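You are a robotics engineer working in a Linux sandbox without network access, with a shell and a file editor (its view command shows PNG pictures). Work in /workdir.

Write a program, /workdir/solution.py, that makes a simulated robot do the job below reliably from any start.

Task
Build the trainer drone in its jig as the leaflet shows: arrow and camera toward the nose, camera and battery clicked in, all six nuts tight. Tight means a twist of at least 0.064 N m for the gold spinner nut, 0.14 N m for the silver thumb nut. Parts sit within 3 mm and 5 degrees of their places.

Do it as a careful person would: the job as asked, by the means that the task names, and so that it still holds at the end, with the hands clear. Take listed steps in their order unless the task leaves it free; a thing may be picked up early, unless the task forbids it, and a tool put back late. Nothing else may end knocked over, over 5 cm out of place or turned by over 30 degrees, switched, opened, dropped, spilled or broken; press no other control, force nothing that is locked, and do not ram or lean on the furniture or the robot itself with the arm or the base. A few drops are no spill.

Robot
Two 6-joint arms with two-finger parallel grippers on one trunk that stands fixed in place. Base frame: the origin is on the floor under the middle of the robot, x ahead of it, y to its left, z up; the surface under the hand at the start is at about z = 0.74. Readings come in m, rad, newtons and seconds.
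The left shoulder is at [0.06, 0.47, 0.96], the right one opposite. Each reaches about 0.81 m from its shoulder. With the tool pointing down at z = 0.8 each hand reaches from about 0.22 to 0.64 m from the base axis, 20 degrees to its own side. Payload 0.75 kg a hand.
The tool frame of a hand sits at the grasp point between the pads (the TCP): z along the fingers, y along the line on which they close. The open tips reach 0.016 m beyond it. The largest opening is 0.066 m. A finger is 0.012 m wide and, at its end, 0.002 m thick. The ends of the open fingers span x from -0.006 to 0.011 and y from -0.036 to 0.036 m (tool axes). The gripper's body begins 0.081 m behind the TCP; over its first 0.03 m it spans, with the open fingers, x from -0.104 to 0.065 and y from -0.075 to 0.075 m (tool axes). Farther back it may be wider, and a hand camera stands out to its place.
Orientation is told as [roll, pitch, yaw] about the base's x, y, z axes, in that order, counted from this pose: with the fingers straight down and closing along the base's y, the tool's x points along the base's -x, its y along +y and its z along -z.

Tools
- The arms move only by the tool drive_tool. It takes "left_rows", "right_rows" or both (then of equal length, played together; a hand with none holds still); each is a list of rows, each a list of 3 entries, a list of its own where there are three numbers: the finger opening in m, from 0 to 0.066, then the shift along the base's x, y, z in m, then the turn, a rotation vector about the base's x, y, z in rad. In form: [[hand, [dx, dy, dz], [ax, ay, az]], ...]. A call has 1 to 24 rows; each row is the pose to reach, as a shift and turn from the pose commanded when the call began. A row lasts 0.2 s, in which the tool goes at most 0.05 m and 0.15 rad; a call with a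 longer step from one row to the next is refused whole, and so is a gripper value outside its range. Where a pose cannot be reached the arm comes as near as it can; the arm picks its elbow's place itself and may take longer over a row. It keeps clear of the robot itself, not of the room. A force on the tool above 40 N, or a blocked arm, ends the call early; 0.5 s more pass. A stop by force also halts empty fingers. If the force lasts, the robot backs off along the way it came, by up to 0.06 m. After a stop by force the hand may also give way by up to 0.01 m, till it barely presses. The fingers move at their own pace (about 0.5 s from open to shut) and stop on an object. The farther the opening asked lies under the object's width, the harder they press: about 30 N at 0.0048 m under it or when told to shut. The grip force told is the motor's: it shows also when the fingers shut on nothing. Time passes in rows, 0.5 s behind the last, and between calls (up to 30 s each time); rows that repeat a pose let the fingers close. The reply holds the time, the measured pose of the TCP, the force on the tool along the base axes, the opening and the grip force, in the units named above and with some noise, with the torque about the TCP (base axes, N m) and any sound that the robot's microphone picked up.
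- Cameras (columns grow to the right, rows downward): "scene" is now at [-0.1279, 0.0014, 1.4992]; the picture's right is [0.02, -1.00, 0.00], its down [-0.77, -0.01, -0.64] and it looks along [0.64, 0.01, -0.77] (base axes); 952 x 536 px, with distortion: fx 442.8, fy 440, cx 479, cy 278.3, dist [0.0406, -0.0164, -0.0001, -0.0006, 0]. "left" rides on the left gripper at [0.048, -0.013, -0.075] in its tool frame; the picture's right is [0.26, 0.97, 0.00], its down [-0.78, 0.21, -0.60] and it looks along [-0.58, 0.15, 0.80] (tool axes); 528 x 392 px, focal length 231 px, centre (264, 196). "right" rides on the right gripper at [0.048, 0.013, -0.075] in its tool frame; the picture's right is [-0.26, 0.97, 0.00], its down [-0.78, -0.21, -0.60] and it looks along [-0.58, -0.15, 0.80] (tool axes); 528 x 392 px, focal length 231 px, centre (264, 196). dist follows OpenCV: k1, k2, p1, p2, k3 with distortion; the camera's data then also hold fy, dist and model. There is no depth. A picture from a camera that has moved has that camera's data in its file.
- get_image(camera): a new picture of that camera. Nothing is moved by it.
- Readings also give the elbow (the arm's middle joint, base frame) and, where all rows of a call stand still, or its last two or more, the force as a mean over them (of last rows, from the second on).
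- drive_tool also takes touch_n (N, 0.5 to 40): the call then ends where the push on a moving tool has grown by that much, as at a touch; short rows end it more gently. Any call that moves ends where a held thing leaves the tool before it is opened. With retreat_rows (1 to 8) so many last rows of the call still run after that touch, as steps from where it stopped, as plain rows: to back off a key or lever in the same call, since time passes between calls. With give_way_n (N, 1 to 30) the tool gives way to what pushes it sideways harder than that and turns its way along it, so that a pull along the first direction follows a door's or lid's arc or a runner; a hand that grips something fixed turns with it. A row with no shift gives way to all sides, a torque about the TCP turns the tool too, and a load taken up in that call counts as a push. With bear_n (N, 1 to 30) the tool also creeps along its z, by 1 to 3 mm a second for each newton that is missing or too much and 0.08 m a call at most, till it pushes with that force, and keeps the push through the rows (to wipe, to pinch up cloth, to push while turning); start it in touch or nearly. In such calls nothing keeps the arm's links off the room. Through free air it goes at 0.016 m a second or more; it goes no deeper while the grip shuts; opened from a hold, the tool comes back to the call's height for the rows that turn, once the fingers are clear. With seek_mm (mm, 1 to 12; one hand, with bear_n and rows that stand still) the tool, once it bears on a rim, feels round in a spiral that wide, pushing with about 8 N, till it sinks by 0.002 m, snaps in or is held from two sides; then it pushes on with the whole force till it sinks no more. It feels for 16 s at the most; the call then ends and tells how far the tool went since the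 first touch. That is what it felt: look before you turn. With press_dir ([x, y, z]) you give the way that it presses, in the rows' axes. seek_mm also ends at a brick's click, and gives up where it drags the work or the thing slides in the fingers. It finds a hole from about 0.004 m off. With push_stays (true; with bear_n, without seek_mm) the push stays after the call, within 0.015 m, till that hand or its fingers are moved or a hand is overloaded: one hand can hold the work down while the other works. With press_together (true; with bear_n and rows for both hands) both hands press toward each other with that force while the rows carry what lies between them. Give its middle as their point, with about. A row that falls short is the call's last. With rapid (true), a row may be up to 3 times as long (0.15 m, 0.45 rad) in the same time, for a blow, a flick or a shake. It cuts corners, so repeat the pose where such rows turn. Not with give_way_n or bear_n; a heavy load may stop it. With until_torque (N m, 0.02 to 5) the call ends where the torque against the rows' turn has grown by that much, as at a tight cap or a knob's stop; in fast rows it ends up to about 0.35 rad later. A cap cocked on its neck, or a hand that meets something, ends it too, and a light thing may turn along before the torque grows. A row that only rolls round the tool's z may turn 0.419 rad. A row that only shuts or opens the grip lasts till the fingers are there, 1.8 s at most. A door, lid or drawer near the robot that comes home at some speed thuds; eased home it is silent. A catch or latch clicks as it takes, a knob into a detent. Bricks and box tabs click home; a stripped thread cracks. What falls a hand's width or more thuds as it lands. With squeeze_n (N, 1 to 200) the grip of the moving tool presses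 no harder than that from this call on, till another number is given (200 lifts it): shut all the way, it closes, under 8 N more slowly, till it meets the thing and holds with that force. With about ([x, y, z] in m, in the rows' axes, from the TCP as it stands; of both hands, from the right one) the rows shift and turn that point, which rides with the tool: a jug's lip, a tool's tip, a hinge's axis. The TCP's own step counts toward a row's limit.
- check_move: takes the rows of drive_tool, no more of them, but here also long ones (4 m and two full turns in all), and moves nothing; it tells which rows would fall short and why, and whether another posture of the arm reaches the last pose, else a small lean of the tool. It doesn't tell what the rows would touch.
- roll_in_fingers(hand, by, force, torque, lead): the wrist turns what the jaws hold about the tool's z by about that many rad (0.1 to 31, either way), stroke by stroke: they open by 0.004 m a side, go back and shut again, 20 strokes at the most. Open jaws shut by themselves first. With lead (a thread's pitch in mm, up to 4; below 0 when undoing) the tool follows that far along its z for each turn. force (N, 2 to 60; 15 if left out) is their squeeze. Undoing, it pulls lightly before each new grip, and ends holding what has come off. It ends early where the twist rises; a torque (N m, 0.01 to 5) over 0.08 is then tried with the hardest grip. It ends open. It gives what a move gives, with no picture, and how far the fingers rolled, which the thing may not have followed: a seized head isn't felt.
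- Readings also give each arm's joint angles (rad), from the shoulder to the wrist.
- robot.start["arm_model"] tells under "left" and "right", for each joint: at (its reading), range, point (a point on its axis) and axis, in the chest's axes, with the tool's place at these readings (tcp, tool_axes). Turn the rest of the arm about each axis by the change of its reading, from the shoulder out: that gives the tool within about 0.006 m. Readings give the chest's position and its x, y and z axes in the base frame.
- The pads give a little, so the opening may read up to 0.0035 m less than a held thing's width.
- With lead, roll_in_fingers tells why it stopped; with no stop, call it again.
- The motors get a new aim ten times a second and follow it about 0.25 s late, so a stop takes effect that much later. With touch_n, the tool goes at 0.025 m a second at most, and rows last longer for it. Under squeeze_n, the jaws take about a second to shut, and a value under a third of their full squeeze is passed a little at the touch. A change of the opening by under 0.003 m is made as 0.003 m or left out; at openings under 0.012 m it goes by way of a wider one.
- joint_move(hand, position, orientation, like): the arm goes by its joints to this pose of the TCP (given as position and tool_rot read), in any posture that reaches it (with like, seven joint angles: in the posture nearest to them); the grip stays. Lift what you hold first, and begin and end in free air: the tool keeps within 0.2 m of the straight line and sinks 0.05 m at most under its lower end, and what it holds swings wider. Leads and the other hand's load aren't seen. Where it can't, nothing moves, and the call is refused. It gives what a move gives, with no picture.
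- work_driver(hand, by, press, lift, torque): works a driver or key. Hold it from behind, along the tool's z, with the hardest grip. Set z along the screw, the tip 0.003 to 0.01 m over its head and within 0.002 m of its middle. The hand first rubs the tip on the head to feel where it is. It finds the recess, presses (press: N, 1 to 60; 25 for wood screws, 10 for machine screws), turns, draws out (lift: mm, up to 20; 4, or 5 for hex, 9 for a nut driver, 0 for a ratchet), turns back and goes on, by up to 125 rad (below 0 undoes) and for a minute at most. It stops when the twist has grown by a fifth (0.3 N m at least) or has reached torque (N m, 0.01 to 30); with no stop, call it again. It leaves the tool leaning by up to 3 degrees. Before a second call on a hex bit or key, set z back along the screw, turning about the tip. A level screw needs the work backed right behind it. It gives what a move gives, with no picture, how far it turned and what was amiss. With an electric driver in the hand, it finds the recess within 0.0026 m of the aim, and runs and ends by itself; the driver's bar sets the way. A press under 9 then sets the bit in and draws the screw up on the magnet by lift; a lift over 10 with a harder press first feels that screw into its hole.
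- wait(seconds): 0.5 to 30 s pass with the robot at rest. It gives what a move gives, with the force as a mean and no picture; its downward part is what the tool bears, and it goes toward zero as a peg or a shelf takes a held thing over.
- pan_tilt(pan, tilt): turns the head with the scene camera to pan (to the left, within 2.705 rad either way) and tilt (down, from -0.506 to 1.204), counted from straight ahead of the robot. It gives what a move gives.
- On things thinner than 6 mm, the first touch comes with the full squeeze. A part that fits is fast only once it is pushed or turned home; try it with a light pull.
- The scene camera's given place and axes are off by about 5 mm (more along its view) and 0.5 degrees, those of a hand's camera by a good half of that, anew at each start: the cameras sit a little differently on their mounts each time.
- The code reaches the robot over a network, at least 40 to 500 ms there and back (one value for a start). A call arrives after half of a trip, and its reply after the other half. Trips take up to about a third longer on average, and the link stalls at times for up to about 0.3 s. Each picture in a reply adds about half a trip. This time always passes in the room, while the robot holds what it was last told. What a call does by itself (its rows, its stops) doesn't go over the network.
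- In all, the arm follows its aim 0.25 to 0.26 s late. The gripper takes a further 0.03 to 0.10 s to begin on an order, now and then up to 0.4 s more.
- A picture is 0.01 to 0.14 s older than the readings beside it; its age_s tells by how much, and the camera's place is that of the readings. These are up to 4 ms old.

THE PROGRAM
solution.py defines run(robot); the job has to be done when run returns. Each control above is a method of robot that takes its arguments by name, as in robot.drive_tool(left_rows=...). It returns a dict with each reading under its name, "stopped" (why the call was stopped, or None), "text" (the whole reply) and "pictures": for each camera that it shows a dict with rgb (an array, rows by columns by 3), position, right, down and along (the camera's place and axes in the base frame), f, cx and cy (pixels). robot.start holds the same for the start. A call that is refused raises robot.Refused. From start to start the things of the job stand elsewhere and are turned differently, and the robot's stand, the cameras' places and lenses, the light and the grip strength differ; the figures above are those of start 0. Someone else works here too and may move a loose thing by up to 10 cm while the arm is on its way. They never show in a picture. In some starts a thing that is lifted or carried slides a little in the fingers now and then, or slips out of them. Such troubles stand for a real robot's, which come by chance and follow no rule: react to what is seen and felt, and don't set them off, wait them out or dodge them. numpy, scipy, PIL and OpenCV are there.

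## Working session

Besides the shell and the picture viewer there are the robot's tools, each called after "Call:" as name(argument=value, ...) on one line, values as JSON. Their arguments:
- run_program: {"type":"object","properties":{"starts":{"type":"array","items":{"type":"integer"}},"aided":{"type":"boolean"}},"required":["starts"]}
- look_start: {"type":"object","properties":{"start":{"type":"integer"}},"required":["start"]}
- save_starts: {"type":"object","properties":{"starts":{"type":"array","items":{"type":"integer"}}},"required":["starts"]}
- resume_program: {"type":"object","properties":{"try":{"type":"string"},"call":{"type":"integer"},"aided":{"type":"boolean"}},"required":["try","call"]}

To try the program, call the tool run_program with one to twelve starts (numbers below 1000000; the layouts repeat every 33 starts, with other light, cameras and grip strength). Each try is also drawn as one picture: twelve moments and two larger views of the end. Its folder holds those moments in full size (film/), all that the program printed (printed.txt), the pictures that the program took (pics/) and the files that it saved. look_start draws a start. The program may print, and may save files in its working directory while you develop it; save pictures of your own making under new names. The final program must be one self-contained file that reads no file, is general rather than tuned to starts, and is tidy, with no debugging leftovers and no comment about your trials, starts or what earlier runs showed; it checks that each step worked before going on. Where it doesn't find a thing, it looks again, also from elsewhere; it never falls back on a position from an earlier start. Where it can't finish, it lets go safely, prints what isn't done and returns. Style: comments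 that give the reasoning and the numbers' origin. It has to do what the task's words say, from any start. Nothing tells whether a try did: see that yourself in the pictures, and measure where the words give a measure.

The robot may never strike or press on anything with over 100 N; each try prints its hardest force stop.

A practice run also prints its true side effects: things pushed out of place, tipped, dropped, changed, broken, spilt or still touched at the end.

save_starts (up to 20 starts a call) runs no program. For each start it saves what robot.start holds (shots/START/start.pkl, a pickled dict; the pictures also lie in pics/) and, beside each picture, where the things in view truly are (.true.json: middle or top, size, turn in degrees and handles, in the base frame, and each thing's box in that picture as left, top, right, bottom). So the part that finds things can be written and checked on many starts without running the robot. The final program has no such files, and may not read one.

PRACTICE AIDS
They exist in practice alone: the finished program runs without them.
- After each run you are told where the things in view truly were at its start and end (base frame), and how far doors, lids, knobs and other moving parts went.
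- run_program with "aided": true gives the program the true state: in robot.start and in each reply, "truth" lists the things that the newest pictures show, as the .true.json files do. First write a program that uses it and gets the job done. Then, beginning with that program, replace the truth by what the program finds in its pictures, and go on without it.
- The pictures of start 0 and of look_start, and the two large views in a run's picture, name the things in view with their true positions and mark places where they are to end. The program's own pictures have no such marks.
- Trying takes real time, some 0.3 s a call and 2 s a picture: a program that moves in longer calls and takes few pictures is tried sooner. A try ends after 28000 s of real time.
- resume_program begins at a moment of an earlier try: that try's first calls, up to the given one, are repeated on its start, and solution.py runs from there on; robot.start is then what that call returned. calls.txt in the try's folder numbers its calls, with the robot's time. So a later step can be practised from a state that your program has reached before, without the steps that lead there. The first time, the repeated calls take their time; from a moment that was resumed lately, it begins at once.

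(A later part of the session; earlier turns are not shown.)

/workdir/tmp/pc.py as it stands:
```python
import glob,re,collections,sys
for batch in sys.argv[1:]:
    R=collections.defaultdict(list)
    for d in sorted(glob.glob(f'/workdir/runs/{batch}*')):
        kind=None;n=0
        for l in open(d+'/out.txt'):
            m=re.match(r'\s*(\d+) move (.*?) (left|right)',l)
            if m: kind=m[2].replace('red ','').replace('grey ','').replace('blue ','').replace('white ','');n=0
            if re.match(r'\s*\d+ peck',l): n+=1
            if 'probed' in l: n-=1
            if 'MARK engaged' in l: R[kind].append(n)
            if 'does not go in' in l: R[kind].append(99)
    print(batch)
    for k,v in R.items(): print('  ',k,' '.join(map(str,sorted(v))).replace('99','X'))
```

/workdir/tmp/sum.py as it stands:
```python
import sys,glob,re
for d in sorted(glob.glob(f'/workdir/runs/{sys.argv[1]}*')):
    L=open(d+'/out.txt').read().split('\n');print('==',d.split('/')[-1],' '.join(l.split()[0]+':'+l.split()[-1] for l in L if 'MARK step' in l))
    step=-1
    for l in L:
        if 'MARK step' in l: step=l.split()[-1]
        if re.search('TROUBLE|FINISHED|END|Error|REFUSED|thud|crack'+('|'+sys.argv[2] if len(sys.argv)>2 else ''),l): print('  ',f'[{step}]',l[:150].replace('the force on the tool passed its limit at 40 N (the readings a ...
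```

Call:
run_program(starts=[145,146,147,148,149,150,151,152,153,154,155,156], aided=true)

```text
start 145: the program ran to its end; ended at 5650 s after 2005 calls; force stops 1, the hardest at 40 N; side effects: none; picture: runs/051_start145/film.png
truly, at the start (base frame, m): bottom plate middle [0.669, -0.126, 0.767], turned -165.0 degrees; red motor arm middle [0.347, -0.239, 0.76], turned -5.0 degrees; red motor arm middle [0.423, -0.356, 0.76], turned -25.0 degrees; grey motor arm middle [0.297, -0.409, 0.76], turned 96.0 degrees; grey motor arm middle [0.399, -0.492, 0.76], turned 128.0 degrees; clamp plate middle [0.531, -0.538, 0.755], turned 51.0 degrees; autopilot board middle [0.473, 0.097, 0.748], turned 134.0 degrees; battery plate middle [0.551, -0.438, 0.755], turned -90.0 degrees; white propeller middle [0.454, 0.327, 0.764], turned 0.0 degrees; blue propeller middle [0.586, 0.329, 0.764], turned 0.0 degrees; white propeller middle [0.454, 0.191, 0.764], turned 0.0 degrees; blue propeller middle [0.599, 0.195, 0.75], turned 5.0 degrees; yellow camera middle [0.297, -0.041, 0.751], turned -146.0 degrees; silver thumb nut middle [0.311, 0.361, 0.746], turned 160.0 degrees; silver thumb nut middle [0.324, 0.023, 0.746], turned -6.0 degrees; trainer battery middle [0.36, -0.173, 0.756], turned -105.0 degrees
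truly, at the end (base frame, m): bottom plate middle [0.493, -0.051, 0.791], turned -90.0 degrees; red motor arm middle [0.452, 0.002, 0.787], turned 135.0 degrees; red motor arm middle [0.452, -0.103, 0.787], turned -136.0 degrees; grey motor arm middle [0.558, 0.002, 0.787], turned 45.0 degrees; grey motor arm middle [0.559, -0.103, 0.787], turned -44.0 degrees; clamp plate middle [0.505, -0.051, 0.787], turned 90.0 degrees; autopilot board middle [0.505, -0.051, 0.783], turned -90.0 degrees; battery plate middle [0.506, -0.051, 0.808], turned 90.0 degrees; white propeller middle [0.412, 0.05, 0.796], turned 116.0 degrees; blue propeller middle [0.43, -0.13, 0.796], turned 25.0 degrees; white propeller middle [0.603, -0.125, 0.796], turned 56.0 degrees; blue propeller middle [0.606, 0.03, 0.796], turned -31.0 degrees; yellow camera middle [0.427, -0.051, 0.781], turned -90.0 degrees; silver thumb nut middle [0.453, -0.051, 0.812], turned -122.0 degrees; silver thumb nut middle [0.557, -0.05, 0.812], turned 96.0 degrees; trainer battery middle [0.506, -0.051, 0.822], turned -90.0 degrees

start 146: the program ran to its end; ended at 4643 s after 1552 calls; force stops 0; side effects: none; picture: runs/051_start146/film.png
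truly, at the start (base frame, m): bottom plate middle [0.683, -0.231, 0.773], turned 57.0 degrees; red motor arm middle [0.387, -0.222, 0.76], turned 39.0 degrees; red motor arm middle [0.39, -0.33, 0.76], turned 1.0 degrees; grey motor arm middle [0.416, -0.418, 0.76], turned 28.0 degrees; grey motor arm middle [0.536, -0.547, 0.76], turned -32.0 degrees; clamp plate middle [0.517, -0.253, 0.755], turned 8.0 degrees; autopilot board middle [0.591, 0.097, 0.748], turned -179.0 degrees; battery plate middle [0.667, -0.362, 0.753], turned -98.0 degrees; white propeller middle [0.504, 0.327, 0.764], turned 0.0 degrees; blue propeller middle [0.636, 0.329, 0.764], turned 0.0 degrees; white propeller middle [0.512, 0.194, 0.759], turned -8.0 degrees; blue propeller middle [0.636, 0.193, 0.764], turned 0.0 degrees; yellow camera middle [0.381, -0.117, 0.751], turned -41.0 degrees; silver thumb nut middle [0.506, 0.38, 0.746], turned 49.0 degrees; silver thumb nut middle [0.378, 0.139, 0.746], turned -173.0 degrees; trainer battery middle [0.386, -0.016, 0.756], turned -8.0 degrees
truly, at the end (base frame, m): bottom plate middle [0.543, -0.05, 0.791], turned -90.0 degrees; red motor arm middle [0.501, 0.001, 0.787], turned 137.0 degrees; red motor arm middle [0.504, -0.104, 0.787], turned -134.0 degrees; grey motor arm middle [0.609, 0.001, 0.787], turned 43.0 degrees; grey motor arm middle [0.608, -0.103, 0.788], turned -45.0 degrees; clamp plate middle [0.555, -0.05, 0.787], turned -90.0 degrees; autopilot board middle [0.555, -0.05, 0.783], turned -90.0 degrees; battery plate middle [0.555, -0.051, 0.808], turned -90.0 degrees; white propeller middle [0.453, 0.042, 0.796], turned 151.0 degrees; blue propeller middle [0.468, -0.124, 0.796], turned 91.0 degrees; white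 propeller middle [0.655, -0.128, 0.796], turned 44.0 degrees; blue propeller middle [0.658, 0.029, 0.796], turned -30.0 degrees; yellow camera middle [0.477, -0.05, 0.781], turned -90.0 degrees; silver thumb nut middle [0.503, -0.05, 0.812], turned -167.0 degrees; silver thumb nut middle [0.607, -0.05, 0.812], turned -145.0 degrees; trainer battery middle [0.555, -0.05, 0.822], turned -90.0 degrees

start 147: the program ran to its end; ended at 3297 s after 1582 calls; force stops 2, the hardest at 40 N; side effects: none; picture: runs/051_start147/film.png
truly, at the start (base frame, m): bottom plate middle [0.532, -0.131, 0.777], turned 166.0 degrees; red motor arm middle [0.399, -0.113, 0.76], turned -2.0 degrees; red motor arm middle [0.374, -0.192, 0.76], turned 18.0 degrees; grey motor arm middle [0.386, -0.316, 0.76], turned -8.0 degrees; grey motor arm middle [0.377, -0.403, 0.76], turned 16.0 degrees; clamp plate middle [0.56, -0.258, 0.765], turned -90.0 degrees; autopilot board middle [0.313, 0.131, 0.748], turned 107.0 degrees; battery plate middle [0.564, -0.386, 0.753], turned -92.0 degrees; white propeller middle [0.454, 0.427, 0.764], turned 0.0 degrees; blue propeller middle [0.586, 0.429, 0.764], turned 0.0 degrees; white propeller middle [0.454, 0.291, 0.764], turned 0.0 degrees; blue propeller middle [0.586, 0.293, 0.764], turned 0.0 degrees; yellow camera middle [0.588, 0.208, 0.751], turned -94.0 degrees; silver thumb nut middle [0.41, 0.207, 0.746], turned 66.0 degrees; silver thumb nut middle [0.677, 0.165, 0.746], turned 112.0 degrees; trainer battery middle [0.313, -0.028, 0.756], turned -170.0 degrees
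truly, at the end (base frame, m): bottom plate middle [0.404, -0.126, 0.771], turned 144.0 degrees; red motor arm middle [0.458, 0.108, 0.786], turned 139.0 degrees; red motor arm middle [0.453, 0.0, 0.786], turned -137.0 degrees; grey motor arm middle [0.551, 0.12, 0.782], turned 27.0 degrees; grey motor arm middle [0.557, -0.046, 0.772], turned -76.0 degrees; clamp plate middle [0.505, 0.05, 0.785], turned -91.0 degrees; autopilot board middle [0.321, 0.123, 0.748], turned 107.0 degrees; battery plate middle [0.564, -0.386, 0.753], turned -92.0 degrees; white propeller middle [0.454, 0.427, 0.764], turned 0.0 degrees; blue propeller middle [0.586, 0.429, 0.764], turned 0.0 degrees; white propeller middle [0.454, 0.291, 0.764], turned 0.0 degrees; blue propeller middle [0.586, 0.293, 0.764], turned 0.0 degrees; yellow camera middle [0.588, 0.208, 0.751], turned -94.0 degrees; silver thumb nut middle [0.41, 0.207, 0.746], turned 66.0 degrees; silver thumb nut middle [0.677, 0.165, 0.746], turned 112.0 degrees; trainer battery middle [0.313, -0.028, 0.756], turned -170.0 degrees

start 148: the program ran to its end; ended at 6987 s after 2455 calls; force stops 1, the hardest at 40 N; side effects: none; picture: runs/051_start148/film.png
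truly, at the start (base frame, m): bottom plate middle [0.534, -0.268, 0.777], turned -93.0 degrees; red motor arm middle [0.342, -0.176, 0.76], turned -15.0 degrees; red motor arm middle [0.366, -0.3, 0.76], turned 6.0 degrees; grey motor arm middle [0.326, -0.417, 0.76], turned -18.0 degrees; grey motor arm middle [0.45, -0.574, 0.76], turned -2.0 degrees; clamp plate middle [0.525, -0.358, 0.765], turned -93.0 degrees; autopilot board middle [0.357, 0.09, 0.748], turned 23.0 degrees; battery plate middle [0.595, -0.466, 0.751], turned -74.0 degrees; white propeller middle [0.414, 0.325, 0.757], turned 3.0 degrees; blue propeller middle [0.536, 0.329, 0.764], turned 0.0 degrees; white propeller middle [0.393, 0.207, 0.75], turned 11.0 degrees; blue propeller middle [0.536, 0.193, 0.764], turned 0.0 degrees; yellow camera middle [0.29, 0.162, 0.751], turned -165.0 degrees; silver thumb nut middle [0.561, 0.293, 0.746], turned 172.0 degrees; silver thumb nut middle [0.501, 0.158, 0.746], turned 121.0 degrees; trainer battery middle [0.607, 0.075, 0.756], turned 67.0 degrees
truly, at the end (base frame, m): bottom plate middle [0.443, -0.05, 0.791], turned -90.0 degrees; red motor arm middle [0.403, 0.003, 0.787], turned 134.0 degrees; red motor arm middle [0.403, -0.103, 0.787], turned -135.0 degrees; grey motor arm middle [0.508, 0.003, 0.787], turned 45.0 degrees; grey motor arm middle [0.509, -0.102, 0.788], turned -45.0 degrees; clamp plate middle [0.455, -0.05, 0.787], turned 90.0 degrees; autopilot board middle [0.455, -0.05, 0.783], turned -90.0 degrees; battery plate middle [0.455, -0.05, 0.808], turned 90.0 degrees; white propeller middle [0.367, 0.023, 0.796], turned -93.0 degrees; blue propeller middle [0.353, -0.142, 0.796], turned -165.0 degrees; white propeller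 middle [0.55, -0.151, 0.796], turned -61.0 degrees; blue propeller middle [0.542, 0.053, 0.796], turned 89.0 degrees; yellow camera middle [0.377, -0.05, 0.781], turned -90.0 degrees; silver thumb nut middle [0.507, -0.05, 0.812], turned -28.0 degrees; silver thumb nut middle [0.403, -0.05, 0.812], turned -54.0 degrees; trainer battery middle [0.455, -0.05, 0.822], turned 90.0 degrees

start 149: the program ran to its end; ended at 5513 s after 2085 calls; force stops 1, the hardest at 40 N; side effects: none; picture: runs/051_start149/film.png
truly, at the start (base frame, m): bottom plate middle [0.637, -0.133, 0.771], turned -161.0 degrees; red motor arm middle [0.404, -0.178, 0.76], turned 18.0 degrees; red motor arm middle [0.435, -0.443, 0.76], turned 130.0 degrees; grey motor arm middle [0.358, -0.264, 0.76], turned 11.0 degrees; grey motor arm middle [0.328, -0.437, 0.76], turned 72.0 degrees; clamp plate middle [0.647, -0.27, 0.761], turned -91.0 degrees; autopilot board middle [0.363, 0.186, 0.748], turned 136.0 degrees; battery plate middle [0.56, -0.338, 0.755], turned -90.0 degrees; white propeller middle [0.453, 0.427, 0.764], turned 0.0 degrees; blue propeller middle [0.585, 0.429, 0.764], turned 0.0 degrees; white propeller middle [0.474, 0.292, 0.75], turned 6.0 degrees; blue propeller middle [0.6, 0.297, 0.75], turned 5.0 degrees; yellow camera middle [0.386, -0.097, 0.751], turned -118.0 degrees; silver thumb nut middle [0.379, 0.119, 0.746], turned -7.0 degrees; silver thumb nut middle [0.45, 0.174, 0.746], turned 150.0 degrees; trainer battery middle [0.302, 0.029, 0.756], turned 56.0 degrees
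truly, at the end (base frame, m): bottom plate middle [0.493, 0.051, 0.791], turned -90.0 degrees; red motor arm middle [0.451, 0.103, 0.787], turned 136.0 degrees; red motor arm middle [0.451, -0.001, 0.787], turned -136.0 degrees; grey motor arm middle [0.558, 0.104, 0.788], turned 45.0 degrees; grey motor arm middle [0.557, -0.003, 0.788], turned -46.0 degrees; clamp plate middle [0.505, 0.051, 0.787], turned -90.0 degrees; autopilot board middle [0.505, 0.05, 0.783], turned -90.0 degrees; battery plate middle [0.504, 0.05, 0.808], turned -90.0 degrees; white propeller middle [0.409, 0.124, 0.796], turned -116.0 degrees; blue propeller middle [0.402, -0.031, 0.796], turned 159.0 degrees; white propeller middle [0.605, -0.031, 0.796], turned 32.0 degrees; blue propeller middle [0.599, 0.125, 0.796], turned -69.0 degrees; yellow camera middle [0.426, 0.051, 0.781], turned -90.0 degrees; silver thumb nut middle [0.453, 0.051, 0.812], turned -54.0 degrees; silver thumb nut middle [0.557, 0.051, 0.812], turned -97.0 degrees; trainer battery middle [0.504, 0.05, 0.822], turned -90.0 degrees

start 150: the program ran to its end; ended at 3956 s after 1527 calls; force stops 0; side effects: none; picture: runs/051_start150/film.png
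truly, at the start (base frame, m): bottom plate middle [0.669, -0.177, 0.767], turned 3.0 degrees; red motor arm middle [0.43, -0.18, 0.76], turned 158.0 degrees; red motor arm middle [0.418, -0.096, 0.76], turned -176.0 degrees; grey motor arm middle [0.417, -0.265, 0.76], turned -3.0 degrees; grey motor arm middle [0.481, -0.467, 0.76], turned 3.0 degrees; clamp plate middle [0.56, -0.258, 0.765], turned -90.0 degrees; autopilot board middle [0.422, 0.187, 0.748], turned -115.0 degrees; battery plate middle [0.561, -0.365, 0.755], turned -77.0 degrees; white propeller middle [0.454, 0.427, 0.764], turned 0.0 degrees; blue propeller middle [0.586, 0.429, 0.764], turned 0.0 degrees; white propeller middle [0.439, 0.298, 0.764], turned 2.0 degrees; blue propeller middle [0.602, 0.299, 0.75], turned 1.0 degrees; yellow camera middle [0.314, 0.215, 0.751], turned -24.0 degrees; silver thumb nut middle [0.374, 0.093, 0.746], turned 30.0 degrees; silver thumb nut middle [0.333, 0.083, 0.746], turned -179.0 degrees; trainer battery middle [0.347, 0.018, 0.756], turned -47.0 degrees
truly, at the end (base frame, m): bottom plate middle [0.493, 0.05, 0.791], turned -90.0 degrees; red motor arm middle [0.45, -0.001, 0.787], turned -138.0 degrees; red motor arm middle [0.452, 0.102, 0.787], turned 135.0 degrees; grey motor arm middle [0.558, 0.102, 0.787], turned 45.0 degrees; grey motor arm middle [0.559, -0.002, 0.788], turned -43.0 degrees; clamp plate middle [0.505, 0.049, 0.787], turned -90.0 degrees; autopilot board middle [0.505, 0.049, 0.783], turned -90.0 degrees; battery plate middle [0.504, 0.049, 0.808], turned -90.0 degrees; white propeller middle [0.404, 0.145, 0.796], turned 150.0 degrees; blue propeller middle [0.426, -0.026, 0.796], turned 30.0 degrees; white propeller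 middle [0.58, -0.036, 0.796], turned -176.0 degrees; blue propeller middle [0.601, 0.124, 0.796], turned -60.0 degrees; yellow camera middle [0.426, 0.05, 0.781], turned -90.0 degrees; silver thumb nut middle [0.557, 0.05, 0.812], turned -38.0 degrees; silver thumb nut middle [0.453, 0.05, 0.812], turned 13.0 degrees; trainer battery middle [0.504, 0.049, 0.822], turned -90.0 degrees

start 151: the program ran to its end; ended at 5633 s after 2011 calls; force stops 3, the hardest at 40 N; side effects: none; picture: runs/051_start151/film.png
truly, at the start (base frame, m): bottom plate middle [0.624, -0.341, 0.775], turned 105.0 degrees; red motor arm middle [0.319, -0.119, 0.76], turned 99.0 degrees; red motor arm middle [0.394, -0.358, 0.76], turned -5.0 degrees; grey motor arm middle [0.44, -0.237, 0.76], turned -11.0 degrees; grey motor arm middle [0.342, -0.475, 0.76], turned 110.0 degrees; clamp plate middle [0.459, -0.586, 0.755], turned -90.0 degrees; autopilot board middle [0.573, 0.048, 0.748], turned -35.0 degrees; battery plate middle [0.492, -0.461, 0.752], turned -91.0 degrees; white propeller middle [0.454, 0.277, 0.764], turned 0.0 degrees; blue propeller middle [0.586, 0.279, 0.764], turned 0.0 degrees; white propeller middle [0.454, 0.141, 0.764], turned 0.0 degrees; blue propeller middle [0.586, 0.143, 0.764], turned 0.0 degrees; yellow camera middle [0.302, -0.271, 0.751], turned -34.0 degrees; silver thumb nut middle [0.459, 0.374, 0.746], turned -16.0 degrees; silver thumb nut middle [0.321, 0.266, 0.746], turned 80.0 degrees; trainer battery middle [0.62, -0.233, 0.756], turned -79.0 degrees
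truly, at the end (base frame, m): bottom plate middle [0.493, -0.1, 0.791], turned -90.0 degrees; red motor arm middle [0.452, -0.048, 0.787], turned 135.0 degrees; red motor arm middle [0.452, -0.153, 0.787], turned -135.0 degrees; grey motor arm middle [0.558, -0.048, 0.787], turned 44.0 degrees; grey motor arm middle [0.558, -0.151, 0.787], turned -44.0 degrees; clamp plate middle [0.505, -0.1, 0.787], turned 90.0 degrees; battery plate middle [0.505, -0.1, 0.808], turned 90.0 degrees; white propeller middle [0.407, -0.002, 0.796], turned 138.0 degrees; blue propeller middle [0.431, -0.183, 0.796], turned 14.0 degrees; white propeller middle [0.586, -0.198, 0.796], turned -121.0 degrees; blue propeller middle [0.604, -0.023, 0.796], turned -43.0 degrees; yellow camera middle [0.426, -0.1, 0.781], turned -90.0 degrees; silver thumb nut middle [0.453, -0.1, 0.812], turned -163.0 degrees; silver thumb nut middle [0.557, -0.1, 0.812], turned 48.0 degrees; trainer battery middle [0.505, -0.1, 0.822], turned -90.0 degrees; gold spinner nut middle [0.594, -0.186, 0.809], turned -112.0 degrees

start 152: the program ran to its end; ended at 2231 s after 1114 calls; force stops 0; side effects: none; picture: runs/051_start152/film.png
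truly, at the start (base frame, m): bottom plate middle [0.642, -0.187, 0.773], turned 144.0 degrees; red motor arm middle [0.46, -0.26, 0.76], turned -2.0 degrees; red motor arm middle [0.391, -0.326, 0.76], turned 11.0 degrees; grey motor arm middle [0.655, -0.589, 0.76], turned 57.0 degrees; grey motor arm middle [0.438, -0.469, 0.76], turned -116.0 degrees; clamp plate middle [0.574, -0.414, 0.765], turned -88.0 degrees; autopilot board middle [0.347, -0.02, 0.748], turned 91.0 degrees; battery plate middle [0.57, -0.482, 0.755], turned -91.0 degrees; white propeller middle [0.468, 0.275, 0.75], turned -3.0 degrees; blue propeller middle [0.586, 0.279, 0.764], turned 0.0 degrees; white propeller middle [0.454, 0.141, 0.764], turned 0.0 degrees; blue propeller middle [0.586, 0.143, 0.764], turned 0.0 degrees; yellow camera middle [0.302, -0.173, 0.751], turned 175.0 degrees; silver thumb nut middle [0.367, 0.205, 0.746], turned 62.0 degrees; silver thumb nut middle [0.351, -0.095, 0.746], turned -61.0 degrees; trainer battery middle [0.334, -0.44, 0.756], turned -58.0 degrees
truly, at the end (base frame, m): bottom plate middle [0.492, -0.1, 0.791], turned -90.0 degrees; red motor arm middle [0.46, -0.26, 0.76], turned -2.0 degrees; red motor arm middle [0.391, -0.326, 0.76], turned 11.0 degrees; grey motor arm middle [0.655, -0.589, 0.76], turned 57.0 degrees; grey motor arm middle [0.557, -0.047, 0.787], turned 45.0 degrees; clamp plate middle [0.574, -0.414, 0.765], turned -88.0 degrees; autopilot board middle [0.347, -0.02, 0.748], turned 91.0 degrees; battery plate middle [0.57, -0.482, 0.755], turned -91.0 degrees; white propeller middle [0.468, 0.275, 0.75], turned -3.0 degrees; blue propeller middle [0.586, 0.279, 0.764], turned 0.0 degrees; white propeller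 middle [0.454, 0.141, 0.764], turned 0.0 degrees; blue propeller middle [0.586, 0.143, 0.764], turned 0.0 degrees; yellow camera middle [0.302, -0.173, 0.751], turned 175.0 degrees; silver thumb nut middle [0.367, 0.205, 0.746], turned 62.0 degrees; silver thumb nut middle [0.351, -0.095, 0.746], turned -61.0 degrees; trainer battery middle [0.334, -0.44, 0.756], turned -58.0 degrees

start 153: the program ran to its end; ended at 6513 s after 2142 calls; force stops 2, the hardest at 40 N; side effects: none; picture: runs/051_start153/film.png
truly, at the start (base frame, m): bottom plate middle [0.45, -0.273, 0.774], turned -12.0 degrees; red motor arm middle [0.346, -0.154, 0.76], turned 8.0 degrees; red motor arm middle [0.287, -0.258, 0.76], turned -23.0 degrees; grey motor arm middle [0.313, -0.358, 0.76], turned -1.0 degrees; grey motor arm middle [0.401, -0.454, 0.76], turned -9.0 degrees; clamp plate middle [0.591, -0.292, 0.762], turned -109.0 degrees; autopilot board middle [0.287, 0.268, 0.748], turned -108.0 degrees; battery plate middle [0.51, -0.388, 0.755], turned -90.0 degrees; white propeller middle [0.404, 0.377, 0.764], turned 0.0 degrees; blue propeller middle [0.536, 0.379, 0.764], turned 0.0 degrees; white propeller middle [0.421, 0.234, 0.75], turned -16.0 degrees; blue propeller middle [0.551, 0.245, 0.75], turned 0.0 degrees; yellow camera middle [0.3, 0.058, 0.751], turned 177.0 degrees; silver thumb nut middle [0.246, 0.005, 0.746], turned -88.0 degrees; silver thumb nut middle [0.288, 0.145, 0.746], turned 1.0 degrees; trainer battery middle [0.465, -0.137, 0.756], turned -96.0 degrees
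truly, at the end (base frame, m): bottom plate middle [0.443, 0.0, 0.791], turned -90.0 degrees; red motor arm middle [0.401, 0.053, 0.787], turned 135.0 degrees; red motor arm middle [0.402, -0.052, 0.787], turned -135.0 degrees; grey motor arm middle [0.508, 0.052, 0.787], turned 43.0 degrees; grey motor arm middle [0.507, -0.052, 0.787], turned -46.0 degrees; clamp plate middle [0.454, 0.0, 0.787], turned -90.0 degrees; autopilot board middle [0.454, 0.0, 0.783], turned -90.0 degrees; battery plate middle [0.454, 0.0, 0.808], turned 90.0 degrees; white propeller middle [0.36, 0.101, 0.796], turned 120.0 degrees; blue propeller middle [0.352, -0.083, 0.796], turned 162.0 degrees; white propeller middle [0.555, -0.081, 0.796], turned 29.0 degrees; blue propeller middle [0.552, 0.073, 0.796], turned -64.0 degrees; yellow camera middle [0.376, 0.001, 0.781], turned -90.0 degrees; silver thumb nut middle [0.507, 0.001, 0.812], turned 62.0 degrees; silver thumb nut middle [0.403, 0.0, 0.812], turned 73.0 degrees; trainer battery middle [0.454, 0.0, 0.822], turned -90.0 degrees

start 154: the program ran to its end; ended at 6671 s after 2344 calls; force stops 0; side effects: none; picture: runs/051_start154/film.png
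truly, at the start (base frame, m): bottom plate middle [0.586, -0.095, 0.776], turned -113.0 degrees; red motor arm middle [0.4, -0.195, 0.76], turned -7.0 degrees; red motor arm middle [0.427, -0.474, 0.76], turned 36.0 degrees; grey motor arm middle [0.277, -0.268, 0.76], turned -81.0 degrees; grey motor arm middle [0.408, -0.315, 0.76], turned -146.0 degrees; clamp plate middle [0.561, -0.222, 0.765], turned 60.0 degrees; autopilot board middle [0.589, 0.23, 0.748], turned 135.0 degrees; battery plate middle [0.63, -0.327, 0.752], turned -96.0 degrees; white propeller middle [0.454, 0.427, 0.764], turned 0.0 degrees; blue propeller middle [0.586, 0.429, 0.764], turned 0.0 degrees; white propeller middle [0.44, 0.278, 0.75], turned -13.0 degrees; blue propeller middle [0.586, 0.293, 0.764], turned 0.0 degrees; yellow camera middle [0.33, 0.07, 0.751], turned 40.0 degrees; silver thumb nut middle [0.287, 0.32, 0.746], turned -126.0 degrees; silver thumb nut middle [0.386, 0.18, 0.746], turned 107.0 degrees; trainer battery middle [0.352, -0.009, 0.756], turned 147.0 degrees
truly, at the end (base frame, m): bottom plate middle [0.493, 0.05, 0.791], turned -90.0 degrees; red motor arm middle [0.452, 0.102, 0.787], turned 136.0 degrees; red motor arm middle [0.453, -0.003, 0.787], turned -135.0 degrees; grey motor arm middle [0.558, -0.002, 0.787], turned -45.0 degrees; grey motor arm middle [0.559, 0.102, 0.787], turned 44.0 degrees; clamp plate middle [0.505, 0.05, 0.787], turned 90.0 degrees; autopilot board middle [0.505, 0.05, 0.783], turned -90.0 degrees; battery plate middle [0.505, 0.05, 0.808], turned 90.0 degrees; white propeller middle [0.423, 0.123, 0.796], turned -59.0 degrees; blue propeller middle [0.404, -0.041, 0.796], turned -169.0 degrees; white propeller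 middle [0.596, -0.052, 0.796], turned -71.0 degrees; blue propeller middle [0.601, 0.15, 0.796], turned 57.0 degrees; yellow camera middle [0.427, 0.05, 0.781], turned -90.0 degrees; silver thumb nut middle [0.453, 0.05, 0.812], turned 43.0 degrees; silver thumb nut middle [0.557, 0.05, 0.812], turned 136.0 degrees; trainer battery middle [0.505, 0.05, 0.822], turned -90.0 degrees

start 155: the program ran to its end; ended at 6584 s after 2221 calls; force stops 6, the hardest at 40 N; side effects: none; picture: runs/051_start155/film.png
truly, at the start (base frame, m): bottom plate middle [0.65, 0.137, 0.772], turned 20.0 degrees; red motor arm middle [0.381, -0.042, 0.76], turned -5.0 degrees; red motor arm middle [0.417, -0.132, 0.76], turned 4.0 degrees; grey motor arm middle [0.365, -0.222, 0.76], turned -166.0 degrees; grey motor arm middle [0.427, -0.313, 0.76], turned -20.0 degrees; clamp plate middle [0.56, -0.158, 0.765], turned -90.0 degrees; autopilot board middle [0.326, 0.394, 0.748], turned -94.0 degrees; battery plate middle [0.579, -0.239, 0.755], turned -93.0 degrees; white propeller middle [0.454, 0.527, 0.764], turned 0.0 degrees; blue propeller middle [0.586, 0.529, 0.764], turned 0.0 degrees; white propeller middle [0.471, 0.386, 0.75], turned -9.0 degrees; blue propeller middle [0.586, 0.393, 0.764], turned 0.0 degrees; yellow camera middle [0.334, 0.145, 0.751], turned 89.0 degrees; silver thumb nut middle [0.667, 0.264, 0.746], turned 107.0 degrees; silver thumb nut middle [0.301, 0.561, 0.746], turned 130.0 degrees; trainer battery middle [0.337, 0.044, 0.756], turned 55.0 degrees
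truly, at the end (base frame, m): bottom plate middle [0.493, 0.15, 0.791], turned -90.0 degrees; red motor arm middle [0.453, 0.202, 0.787], turned 135.0 degrees; red motor arm middle [0.452, 0.098, 0.787], turned -136.0 degrees; grey motor arm middle [0.557, 0.204, 0.787], turned 47.0 degrees; grey motor arm middle [0.559, 0.098, 0.787], turned -44.0 degrees; clamp plate middle [0.505, 0.15, 0.787], turned -90.0 degrees; battery plate middle [0.505, 0.15, 0.808], turned -90.0 degrees; white propeller middle [0.405, 0.245, 0.796], turned 151.0 degrees; blue propeller middle [0.43, 0.07, 0.796], turned 23.0 degrees; white propeller middle [0.6, 0.05, 0.796], turned -62.0 degrees; blue propeller middle [0.597, 0.253, 0.796], turned 60.0 degrees; yellow camera middle [0.427, 0.15, 0.781], turned -90.0 degrees; silver thumb nut middle [0.557, 0.15, 0.812], turned -49.0 degrees; silver thumb nut middle [0.453, 0.15, 0.812], turned 99.0 degrees; trainer battery middle [0.505, 0.15, 0.822], turned 90.0 degrees; gold spinner nut middle [0.591, 0.24, 0.809], turned 158.0 degrees

start 156: the program ran to its end; ended at 3428 s after 1647 calls; force stops 0; side effects: tq nut is still touched; picture: runs/051_start156/film.png
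truly, at the start (base frame, m): bottom plate middle [0.484, -0.291, 0.774], turned 107.0 degrees; red motor arm middle [0.383, -0.2, 0.76], turned -2.0 degrees; red motor arm middle [0.328, -0.415, 0.76], turned 157.0 degrees; grey motor arm middle [0.51, -0.497, 0.76], turned -176.0 degrees; grey motor arm middle [0.316, -0.098, 0.76], turned 78.0 degrees; clamp plate middle [0.649, -0.024, 0.76], turned 15.0 degrees; autopilot board middle [0.298, 0.176, 0.748], turned 136.0 degrees; battery plate middle [0.558, -0.38, 0.755], turned -91.0 degrees; white propeller middle [0.444, 0.364, 0.75], turned -5.0 degrees; blue propeller middle [0.586, 0.379, 0.764], turned 0.0 degrees; white propeller middle [0.468, 0.24, 0.75], turned -3.0 degrees; blue propeller middle [0.586, 0.243, 0.764], turned 0.0 degrees; yellow camera middle [0.363, 0.093, 0.751], turned -63.0 degrees; silver thumb nut middle [0.592, 0.128, 0.746], turned 54.0 degrees; silver thumb nut middle [0.309, 0.315, 0.746], turned 28.0 degrees; trainer battery middle [0.319, 0.016, 0.756], turned -82.0 degrees
truly, at the end (base frame, m): bottom plate middle [0.544, 0.0, 0.795], turned -96.0 degrees; red motor arm middle [0.511, 0.061, 0.786], turned 127.0 degrees; red motor arm middle [0.499, -0.052, 0.785], turned -140.0 degrees; grey motor arm middle [0.602, -0.063, 0.792], turned -53.0 degrees; grey motor arm middle [0.614, 0.049, 0.792], turned 40.0 degrees; clamp plate middle [0.556, -0.001, 0.796], turned -96.0 degrees; battery plate middle [0.555, -0.001, 0.816], turned 84.0 degrees; white propeller middle [0.444, 0.364, 0.75], turned -5.0 degrees; blue propeller middle [0.341, -0.042, 0.744], turned 31.0 degrees; white propeller middle [0.468, 0.24, 0.75], turned -3.0 degrees; blue propeller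 middle [0.351, 0.211, 0.744], turned 1.0 degrees; yellow camera middle [0.479, 0.007, 0.781], turned -96.0 degrees; silver thumb nut middle [0.606, -0.007, 0.824], turned 131.0 degrees; silver thumb nut middle [0.556, -0.002, 0.821], turned -65.0 degrees; trainer battery middle [0.319, 0.016, 0.756], turned -82.0 degrees; gold spinner nut middle [0.303, 0.08, 0.747], turned -159.0 degrees
```

```bash
cd /workdir; python tmp/sum.py 051 | cut -c1-260; python tmp/pc.py 051
```

```text
== 051_start145 105:0 135:1 182:2 219:3 250:4 282:5 310:6 430:7 484:8 513:9 617:10 926:11 954:12 993:13 1056:14 1114:15 1152:16 1337:17 1572:18 1756:19
   [6]  401 TROUBLE the camera does not click in 
   [12]  990 TROUBLE the left hand was stopped: stopped in row 5 (left hand): 40N the 
   [14] 1069 TROUBLE the spinner nut is not where it should be 
   [19] 2005 FINISHED []
   [19] 2005 END rss 340 cpu 267.02 clock 5649.40 wall 3557.17
== 051_start146 107:0 154:1 227:2 260:3 288:4 321:5 351:6 416:7 473:8 503:9 588:10 894:11 921:12 985:13 1048:14 1136:15 1236:16
   [12]  945 TROUBLE the blue propeller cannot be brought there as it is held 
   [14] 1096 TROUBLE the white propeller has tipped in the fingers 
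   [15] 1166 TROUBLE the blue propeller cannot be brought there as it is held 
   [16] 1293 TROUBLE the spinner nut is not where it should be 
   [16] 1314 TROUBLE no hand gets at the spinner nut 
   [16] 1324 TROUBLE no hand gets at the spinner nut 
   [16] 1334 TROUBLE no hand gets at the spinner nut 
   [16] 1344 TROUBLE no hand gets at the spinner nut 
   [16] 1354 TROUBLE no hand gets at the spinner nut 
   [16] 1364 TROUBLE no hand gets at the spinner nut 
   [16] 1382 TROUBLE the spinner nut is not where it should be 
   [16] 1402 TROUBLE no hand gets at the spinner nut 
   [16] 1412 TROUBLE no hand gets at the spinner nut 
   [16] 1422 TROUBLE no hand gets at the spinner nut 
   [16] 1432 TROUBLE no hand gets at the spinner nut 
   [16] 1442 TROUBLE no hand gets at the spinner nut 
   [16] 1452 TROUBLE no hand gets at the spinner nut 
   [16] 1462 TROUBLE no hand gets at the spinner nut 
   [16] 1472 TROUBLE no hand gets at the spinner nut 
   [16] 1482 TROUBLE no hand gets at the spinner nut 
   [16] 1492 TROUBLE no hand gets at the spinner nut 
   [16] 1502 TROUBLE no hand gets at the spinner nut 
   [16] 1512 TROUBLE no hand gets at the spinner nut 
   [16] 1522 TROUBLE no hand gets at the spinner nut 
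   [16] 1532 TROUBLE no hand gets at the spinner nut 
   [16] 1542 TROUBLE no hand gets at the spinner nut 
   [16] 1552 TROUBLE no hand gets at the spinner nut 
   [16] 1552 END rss 341 cpu 399.53 clock 4641.60 wall 2726.27
== 051_start147 105:0 135:1 609:2 699:3 816:4 1064:5
   [1]  187 TROUBLE the left hand was stopped: stopped in row 8 (left hand): 40N the 
   [1]  189 TROUBLE the left hand was stopped: stopped in row 6 (left hand): 40N the 
   [1]  233 TROUBLE the grey motor arm does not sit right 
   [1]  262 TROUBLE the grey motor arm does not sit right 
   [1]  347 TROUBLE the grey motor arm does not go in 
   [1]  441 TROUBLE the grey motor arm does not go in 
   [1]  533 TROUBLE the grey motor arm does not go in 
   [1]  599 TROUBLE the grey motor arm does not sit right 
   [2]  663 TROUBLE the grey motor arm is not where it should be 
   [3]  790 TROUBLE the red motor arm does not sit right 
   [4]  905 TROUBLE the red motor arm does not go in 
   [4]  998 TROUBLE the red motor arm does not go in 
   [5] 1092 TROUBLE the clamp plate does not sit right 
   [5] 1124 TROUBLE the clamp plate does not sit right 
   [5] 1153 TROUBLE the clamp plate does not sit right 
   [5] 1182 TROUBLE the clamp plate does not sit right 
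   [5] 1211 TROUBLE the clamp plate does not sit right 
   [5] 1240 TROUBLE the clamp plate does not sit right 
   [5] 1268 TROUBLE the clamp plate does not sit right 
   [5] 1296 TROUBLE the clamp plate does not sit right 
   [5] 1325 TROUBLE the clamp plate does not sit right 
   [5] 1353 TROUBLE the clamp plate does not sit right 
   [5] 1382 TROUBLE the clamp plate does not sit right 
   [5] 1410 TROUBLE the clamp plate does not sit right 
   [5] 1439 TROUBLE the clamp plate does not sit right 
   [5] 1469 TROUBLE the clamp plate does not sit right 
   [5] 1496 TROUBLE the clamp plate does not sit right 
   [5] 1524 TROUBLE the clamp plate does not sit right 
   [5] 1553 TROUBLE the clamp plate does not sit right 
   [5] 1582 TROUBLE the clamp plate does not sit right 
   [5] 1582 END rss 353 cpu 308.16 clock 3296.50 wall 1892.77
== 051_start148 105:0 134:1 188:2 216:3 245:4 273:5 300:6 365:7 417:8 445:9 554:10 1302:11 1330:12 1365:13 1427:14 1506:15 1583:16 1758:17 2013:18 2211:19
   [10]  560 TROUBLE the thumb nut is not where it should be 
   [10]  644 TROUBLE the thumb nut is not where it should be 
   [10]  729 TROUBLE the thumb nut is not where it should be 
   [10]  963 TROUBLE the left hand was stopped: stopped in row 19 (left hand): the held thing left the tool; the commanded pose is now the measured one 
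   [14] 1467 TROUBLE the fingers missed the white propeller 
   [15] 1529 TROUBLE the left hand was stopped: stopped in row 4 (left hand): the held thing left the tool; the commanded pose is now the measured one 
   [17] 1947 TROUBLE the right hand was stopped: stopped in row 14 (right hand): the held thing left the tool; the commanded pose is now the measured one 
   [17] 1948 TROUBLE the left hand was stopped: stopped in row 1 (right hand): the held thing left the tool; the commanded pose is now the measured one 
   [19] 2455 FINISHED []
   [19] 2455 END rss 354 cpu 509.78 clock 6987.20 wall 4372.64
== 051_start149 105:0 138:1 220:2 250:3 299:4 329:5 360:6 404:7 479:8 529:9 644:10 959:11 986:12 1023:13 1087:14 1123:15 1163:16 1330:17 1545:18 1683:19
   [1]  153 TROUBLE the fingers missed the spinner nut 
   [7]  440 TROUBLE the left hand was stopped: stopped in row 6 (left hand): 40N the 
   [10]  867 TROUBLE the left hand was stopped: stopped in row 4 (left hand): the held thing left the tool; the commanded pose is now the measured one 
   [10]  880 TROUBLE the fingers do not get round the thumb nut 
   [19] 2085 FINISHED []
   [19] 2085 END rss 351 cpu 266.11 clock 5512.60 wall 3438.11
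== 051_start150 170:0 218:1 272:2 323:3 352:4 380:5 410:6 457:7 512:8 562:9 708:10 1042:11 1067:12 1112:13 1171:14 1209:15 1249:16
   [7]  485 TROUBLE the autopilot board does not sit right 
   [16] 1286 TROUBLE the spinner nut is not where it should be 
   [16] 1307 TROUBLE no hand gets at the spinner nut 
   [16] 1317 TROUBLE no hand gets at the spinner nut 
   [16] 1327 TROUBLE no hand gets at the spinner nut 
   [16] 1337 TROUBLE no hand gets at the spinner nut 
   [16] 1347 TROUBLE no hand gets at the spinner nut 
   [16] 1357 TROUBLE no hand gets at the spinner nut 
   [16] 1367 TROUBLE no hand gets at the spinner nut 
   [16] 1377 TROUBLE no hand gets at the spinner nut 
   [16] 1387 TROUBLE no hand gets at the spinner nut 
   [16] 1397 TROUBLE no hand gets at the spinner nut 
   [16] 1407 TROUBLE no hand gets at the spinner nut 
   [16] 1417 TROUBLE no hand gets at the spinner nut 
   [16] 1427 TROUBLE no hand gets at the spinner nut 
   [16] 1437 TROUBLE no hand gets at the spinner nut 
   [16] 1447 TROUBLE no hand gets at the spinner nut 
   [16] 1457 TROUBLE no hand gets at the spinner nut 
   [16] 1467 TROUBLE no hand gets at the spinner nut 
   [16] 1477 TROUBLE no hand gets at the spinner nut 
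   [16] 1487 TROUBLE no hand gets at the spinner nut 
   [16] 1497 TROUBLE no hand gets at the spinner nut 
   [16] 1507 TROUBLE no hand gets at the spinner nut 
   [16] 1517 TROUBLE no hand gets at the spinner nut 
   [16] 1527 TROUBLE no hand gets at the spinner nut 
   [16] 1527 END rss 345 cpu 407.43 clock 3955.90 wall 2652.13
== 051_start151 107:0 136:1 163:2 192:3 218:4 246:5 276:6 339:7 391:8 420:9 524:10 827:11 850:12 890:13 949:14 1002:15 1065:16 1319:17 1566:18 1737:19
   [19] 2011 FINISHED []
   [19] 2011 END rss 368 cpu 251.56 clock 5632.60 wall 3522.63
== 051_start152 237:0 266:1 292:2
   [2]  498 TROUBLE the grey motor arm is nowhere to be seen 
   [2]  700 TROUBLE the grey motor arm is nowhere to be seen 
   [2]  910 TROUBLE the grey motor arm is nowhere to be seen 
   [2] 1114 TROUBLE the grey motor arm is nowhere to be seen 
   [2] 1114 END rss 403 cpu 1516.94 clock 2231.30 wall 3296.26
== 051_start153 105:0 131:1 179:2 209:3 238:4 266:5 295:6 342:7 372:8 406:9 572:10 853:11 909:12 947:13 1009:14 1063:15 1101:16 1328:17 1781:18 1917:19
   [10]  781 TROUBLE the right hand was stopped: stopped in row 10 (right hand): the held thing left the tool; the commanded pose is now the measured one 
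   [11]  872 TROUBLE the right hand was stopped: stopped in row 2 (right hand): the held thing left the tool; the commanded pose is now the measured one 
   [17] 1620 TROUBLE the spinner nut is not down on its seat 
   [19] 2142 FINISHED []
   [19] 2142 END rss 355 cpu 261.41 clock 6512.30 wall 3846.15
== 051_start154 105:0 134:1 198:2 266:3 294:4 325:5 352:6 416:7 468:8 523:9 665:10 1128:11 1155:12 1203:13 1266:14 1300:15 1339:16 1585:17 1786:18 1952:19
   [1]  169 TROUBLE the fingers do not get round the grey motor arm 
   [2]  206 TROUBLE the grey motor arm is not where it should be 
   [12] 1189 TROUBLE the blue propeller does not sit right 
   [19] 2133 TROUBLE the fingers do not get round the spinner nut 
   [19] 2344 FINISHED []
   [19] 2344 END rss 303 cpu 249.11 clock 6671.40 wall 4091.13
== 051_start155 107:0 136:1 184:2 235:3 315:4 344:5 396:6 499:7 528:8 585:9 699:10 1041:11 1065:12 1098:13 1158:14 1214:15 1247:16 1431:17 1744:18 1894:19
   [3]  247 TROUBLE the left hand was stopped: stopped in row 7 (left hand): the held thing left the tool; the commanded pose is now the measured one 
   [17] 1501 TROUBLE the spinner nut is not where it should be 
   [17] 1551 TROUBLE the fingers missed the spinner nut 
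   [19] 2045 TROUBLE the left hand was stopped: stopped in row 14 (left hand): the held thing left the tool; the commanded pose is now the measured one 
   [19] 2221 FINISHED []
   [19] 2221 END rss 329 cpu 299.98 clock 6584.00 wall 3819.04
== 051_start156 105:0 134:1 165:2 197:3 224:4 251:5 297:6 341:7 377:8 409:9
   [9]  464 TROUBLE the right hand was stopped: stopped in row 19 (right hand): the held thing left the tool; the commanded pose is now the measured one 
   [9]  474 TROUBLE the thumb nut is not where it should be 
   [9]  688 TROUBLE no hand gets at the thumb nut 
   [9]  694 TROUBLE no hand gets at the thumb nut 
   [9]  700 TROUBLE the thumb nut is not where it should be 
   [9]  716 TROUBLE no hand gets at the thumb nut 
   [9]  730 TROUBLE the fingers missed the thumb nut 
   [9]  751 TROUBLE the fingers missed the thumb nut 
   [9]  774 TROUBLE the fingers missed the thumb nut 
   [9]  789 TROUBLE the fingers missed the thumb nut 
   [9]  804 TROUBLE the fingers missed the thumb nut 
   [9]  818 TROUBLE the fingers missed the thumb nut 
   [9]  826 TROUBLE the thumb nut is not where it should be 
   [9] 1070 TROUBLE no hand gets at the thumb nut 
   [9] 1077 TROUBLE the thumb nut is not where it should be 
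   [9] 1340 TROUBLE the thumb nut is nowhere to be seen 
   [9] 1436 TROUBLE the thumb nut does not go in 
   [9] 1550 TROUBLE the thumb nut does not go in 
   [9] 1647 TROUBLE the thumb nut does not go in 
   [9] 1647 END rss 349 cpu 662.47 clock 3427.60 wall 2713.05
051
   bottom plate 1 1 1 1 1 1 1 1 1 1 1 2
   motor arm 1 1 1 1 1 1 1 1 1 1 1 1 1 1 1 1 1 1 1 1 1 1 1 1 1 1 1 1 1 2 2 2 2 3 3 4 4 4 4 4 5 7 7 13 13 14 16 18 23 X X X X X
   clamp plate 1 1 1 1 1 1 1 1 1 1 1 1 1 1 1 1 1 1 1 1 1 1 1 1 1 1 1 2
   autopilot board 1 1 1 1 1 1 1 1 1 2 4
   battery plate 1 1 1 1 1 2 2 3 3 4
   thumb nut 1 1 1 1 1 1 1 1 1 1 2 2 2 3 5 7 9 17 19 X X X X
   propeller 1 1 1 1 1 1 1 1 1 1 1 1 1 1 1 1 1 1 1 1 1 1 1 1 2 2 2 2 3 3 3 4 4 4 5 7
   spinner nut 1 1 1 1 1 1 1 1 1 1 1 1 1 1 1 1 1 1 2 2 2 2 2 2 2 3 4 4 8 11 28
```

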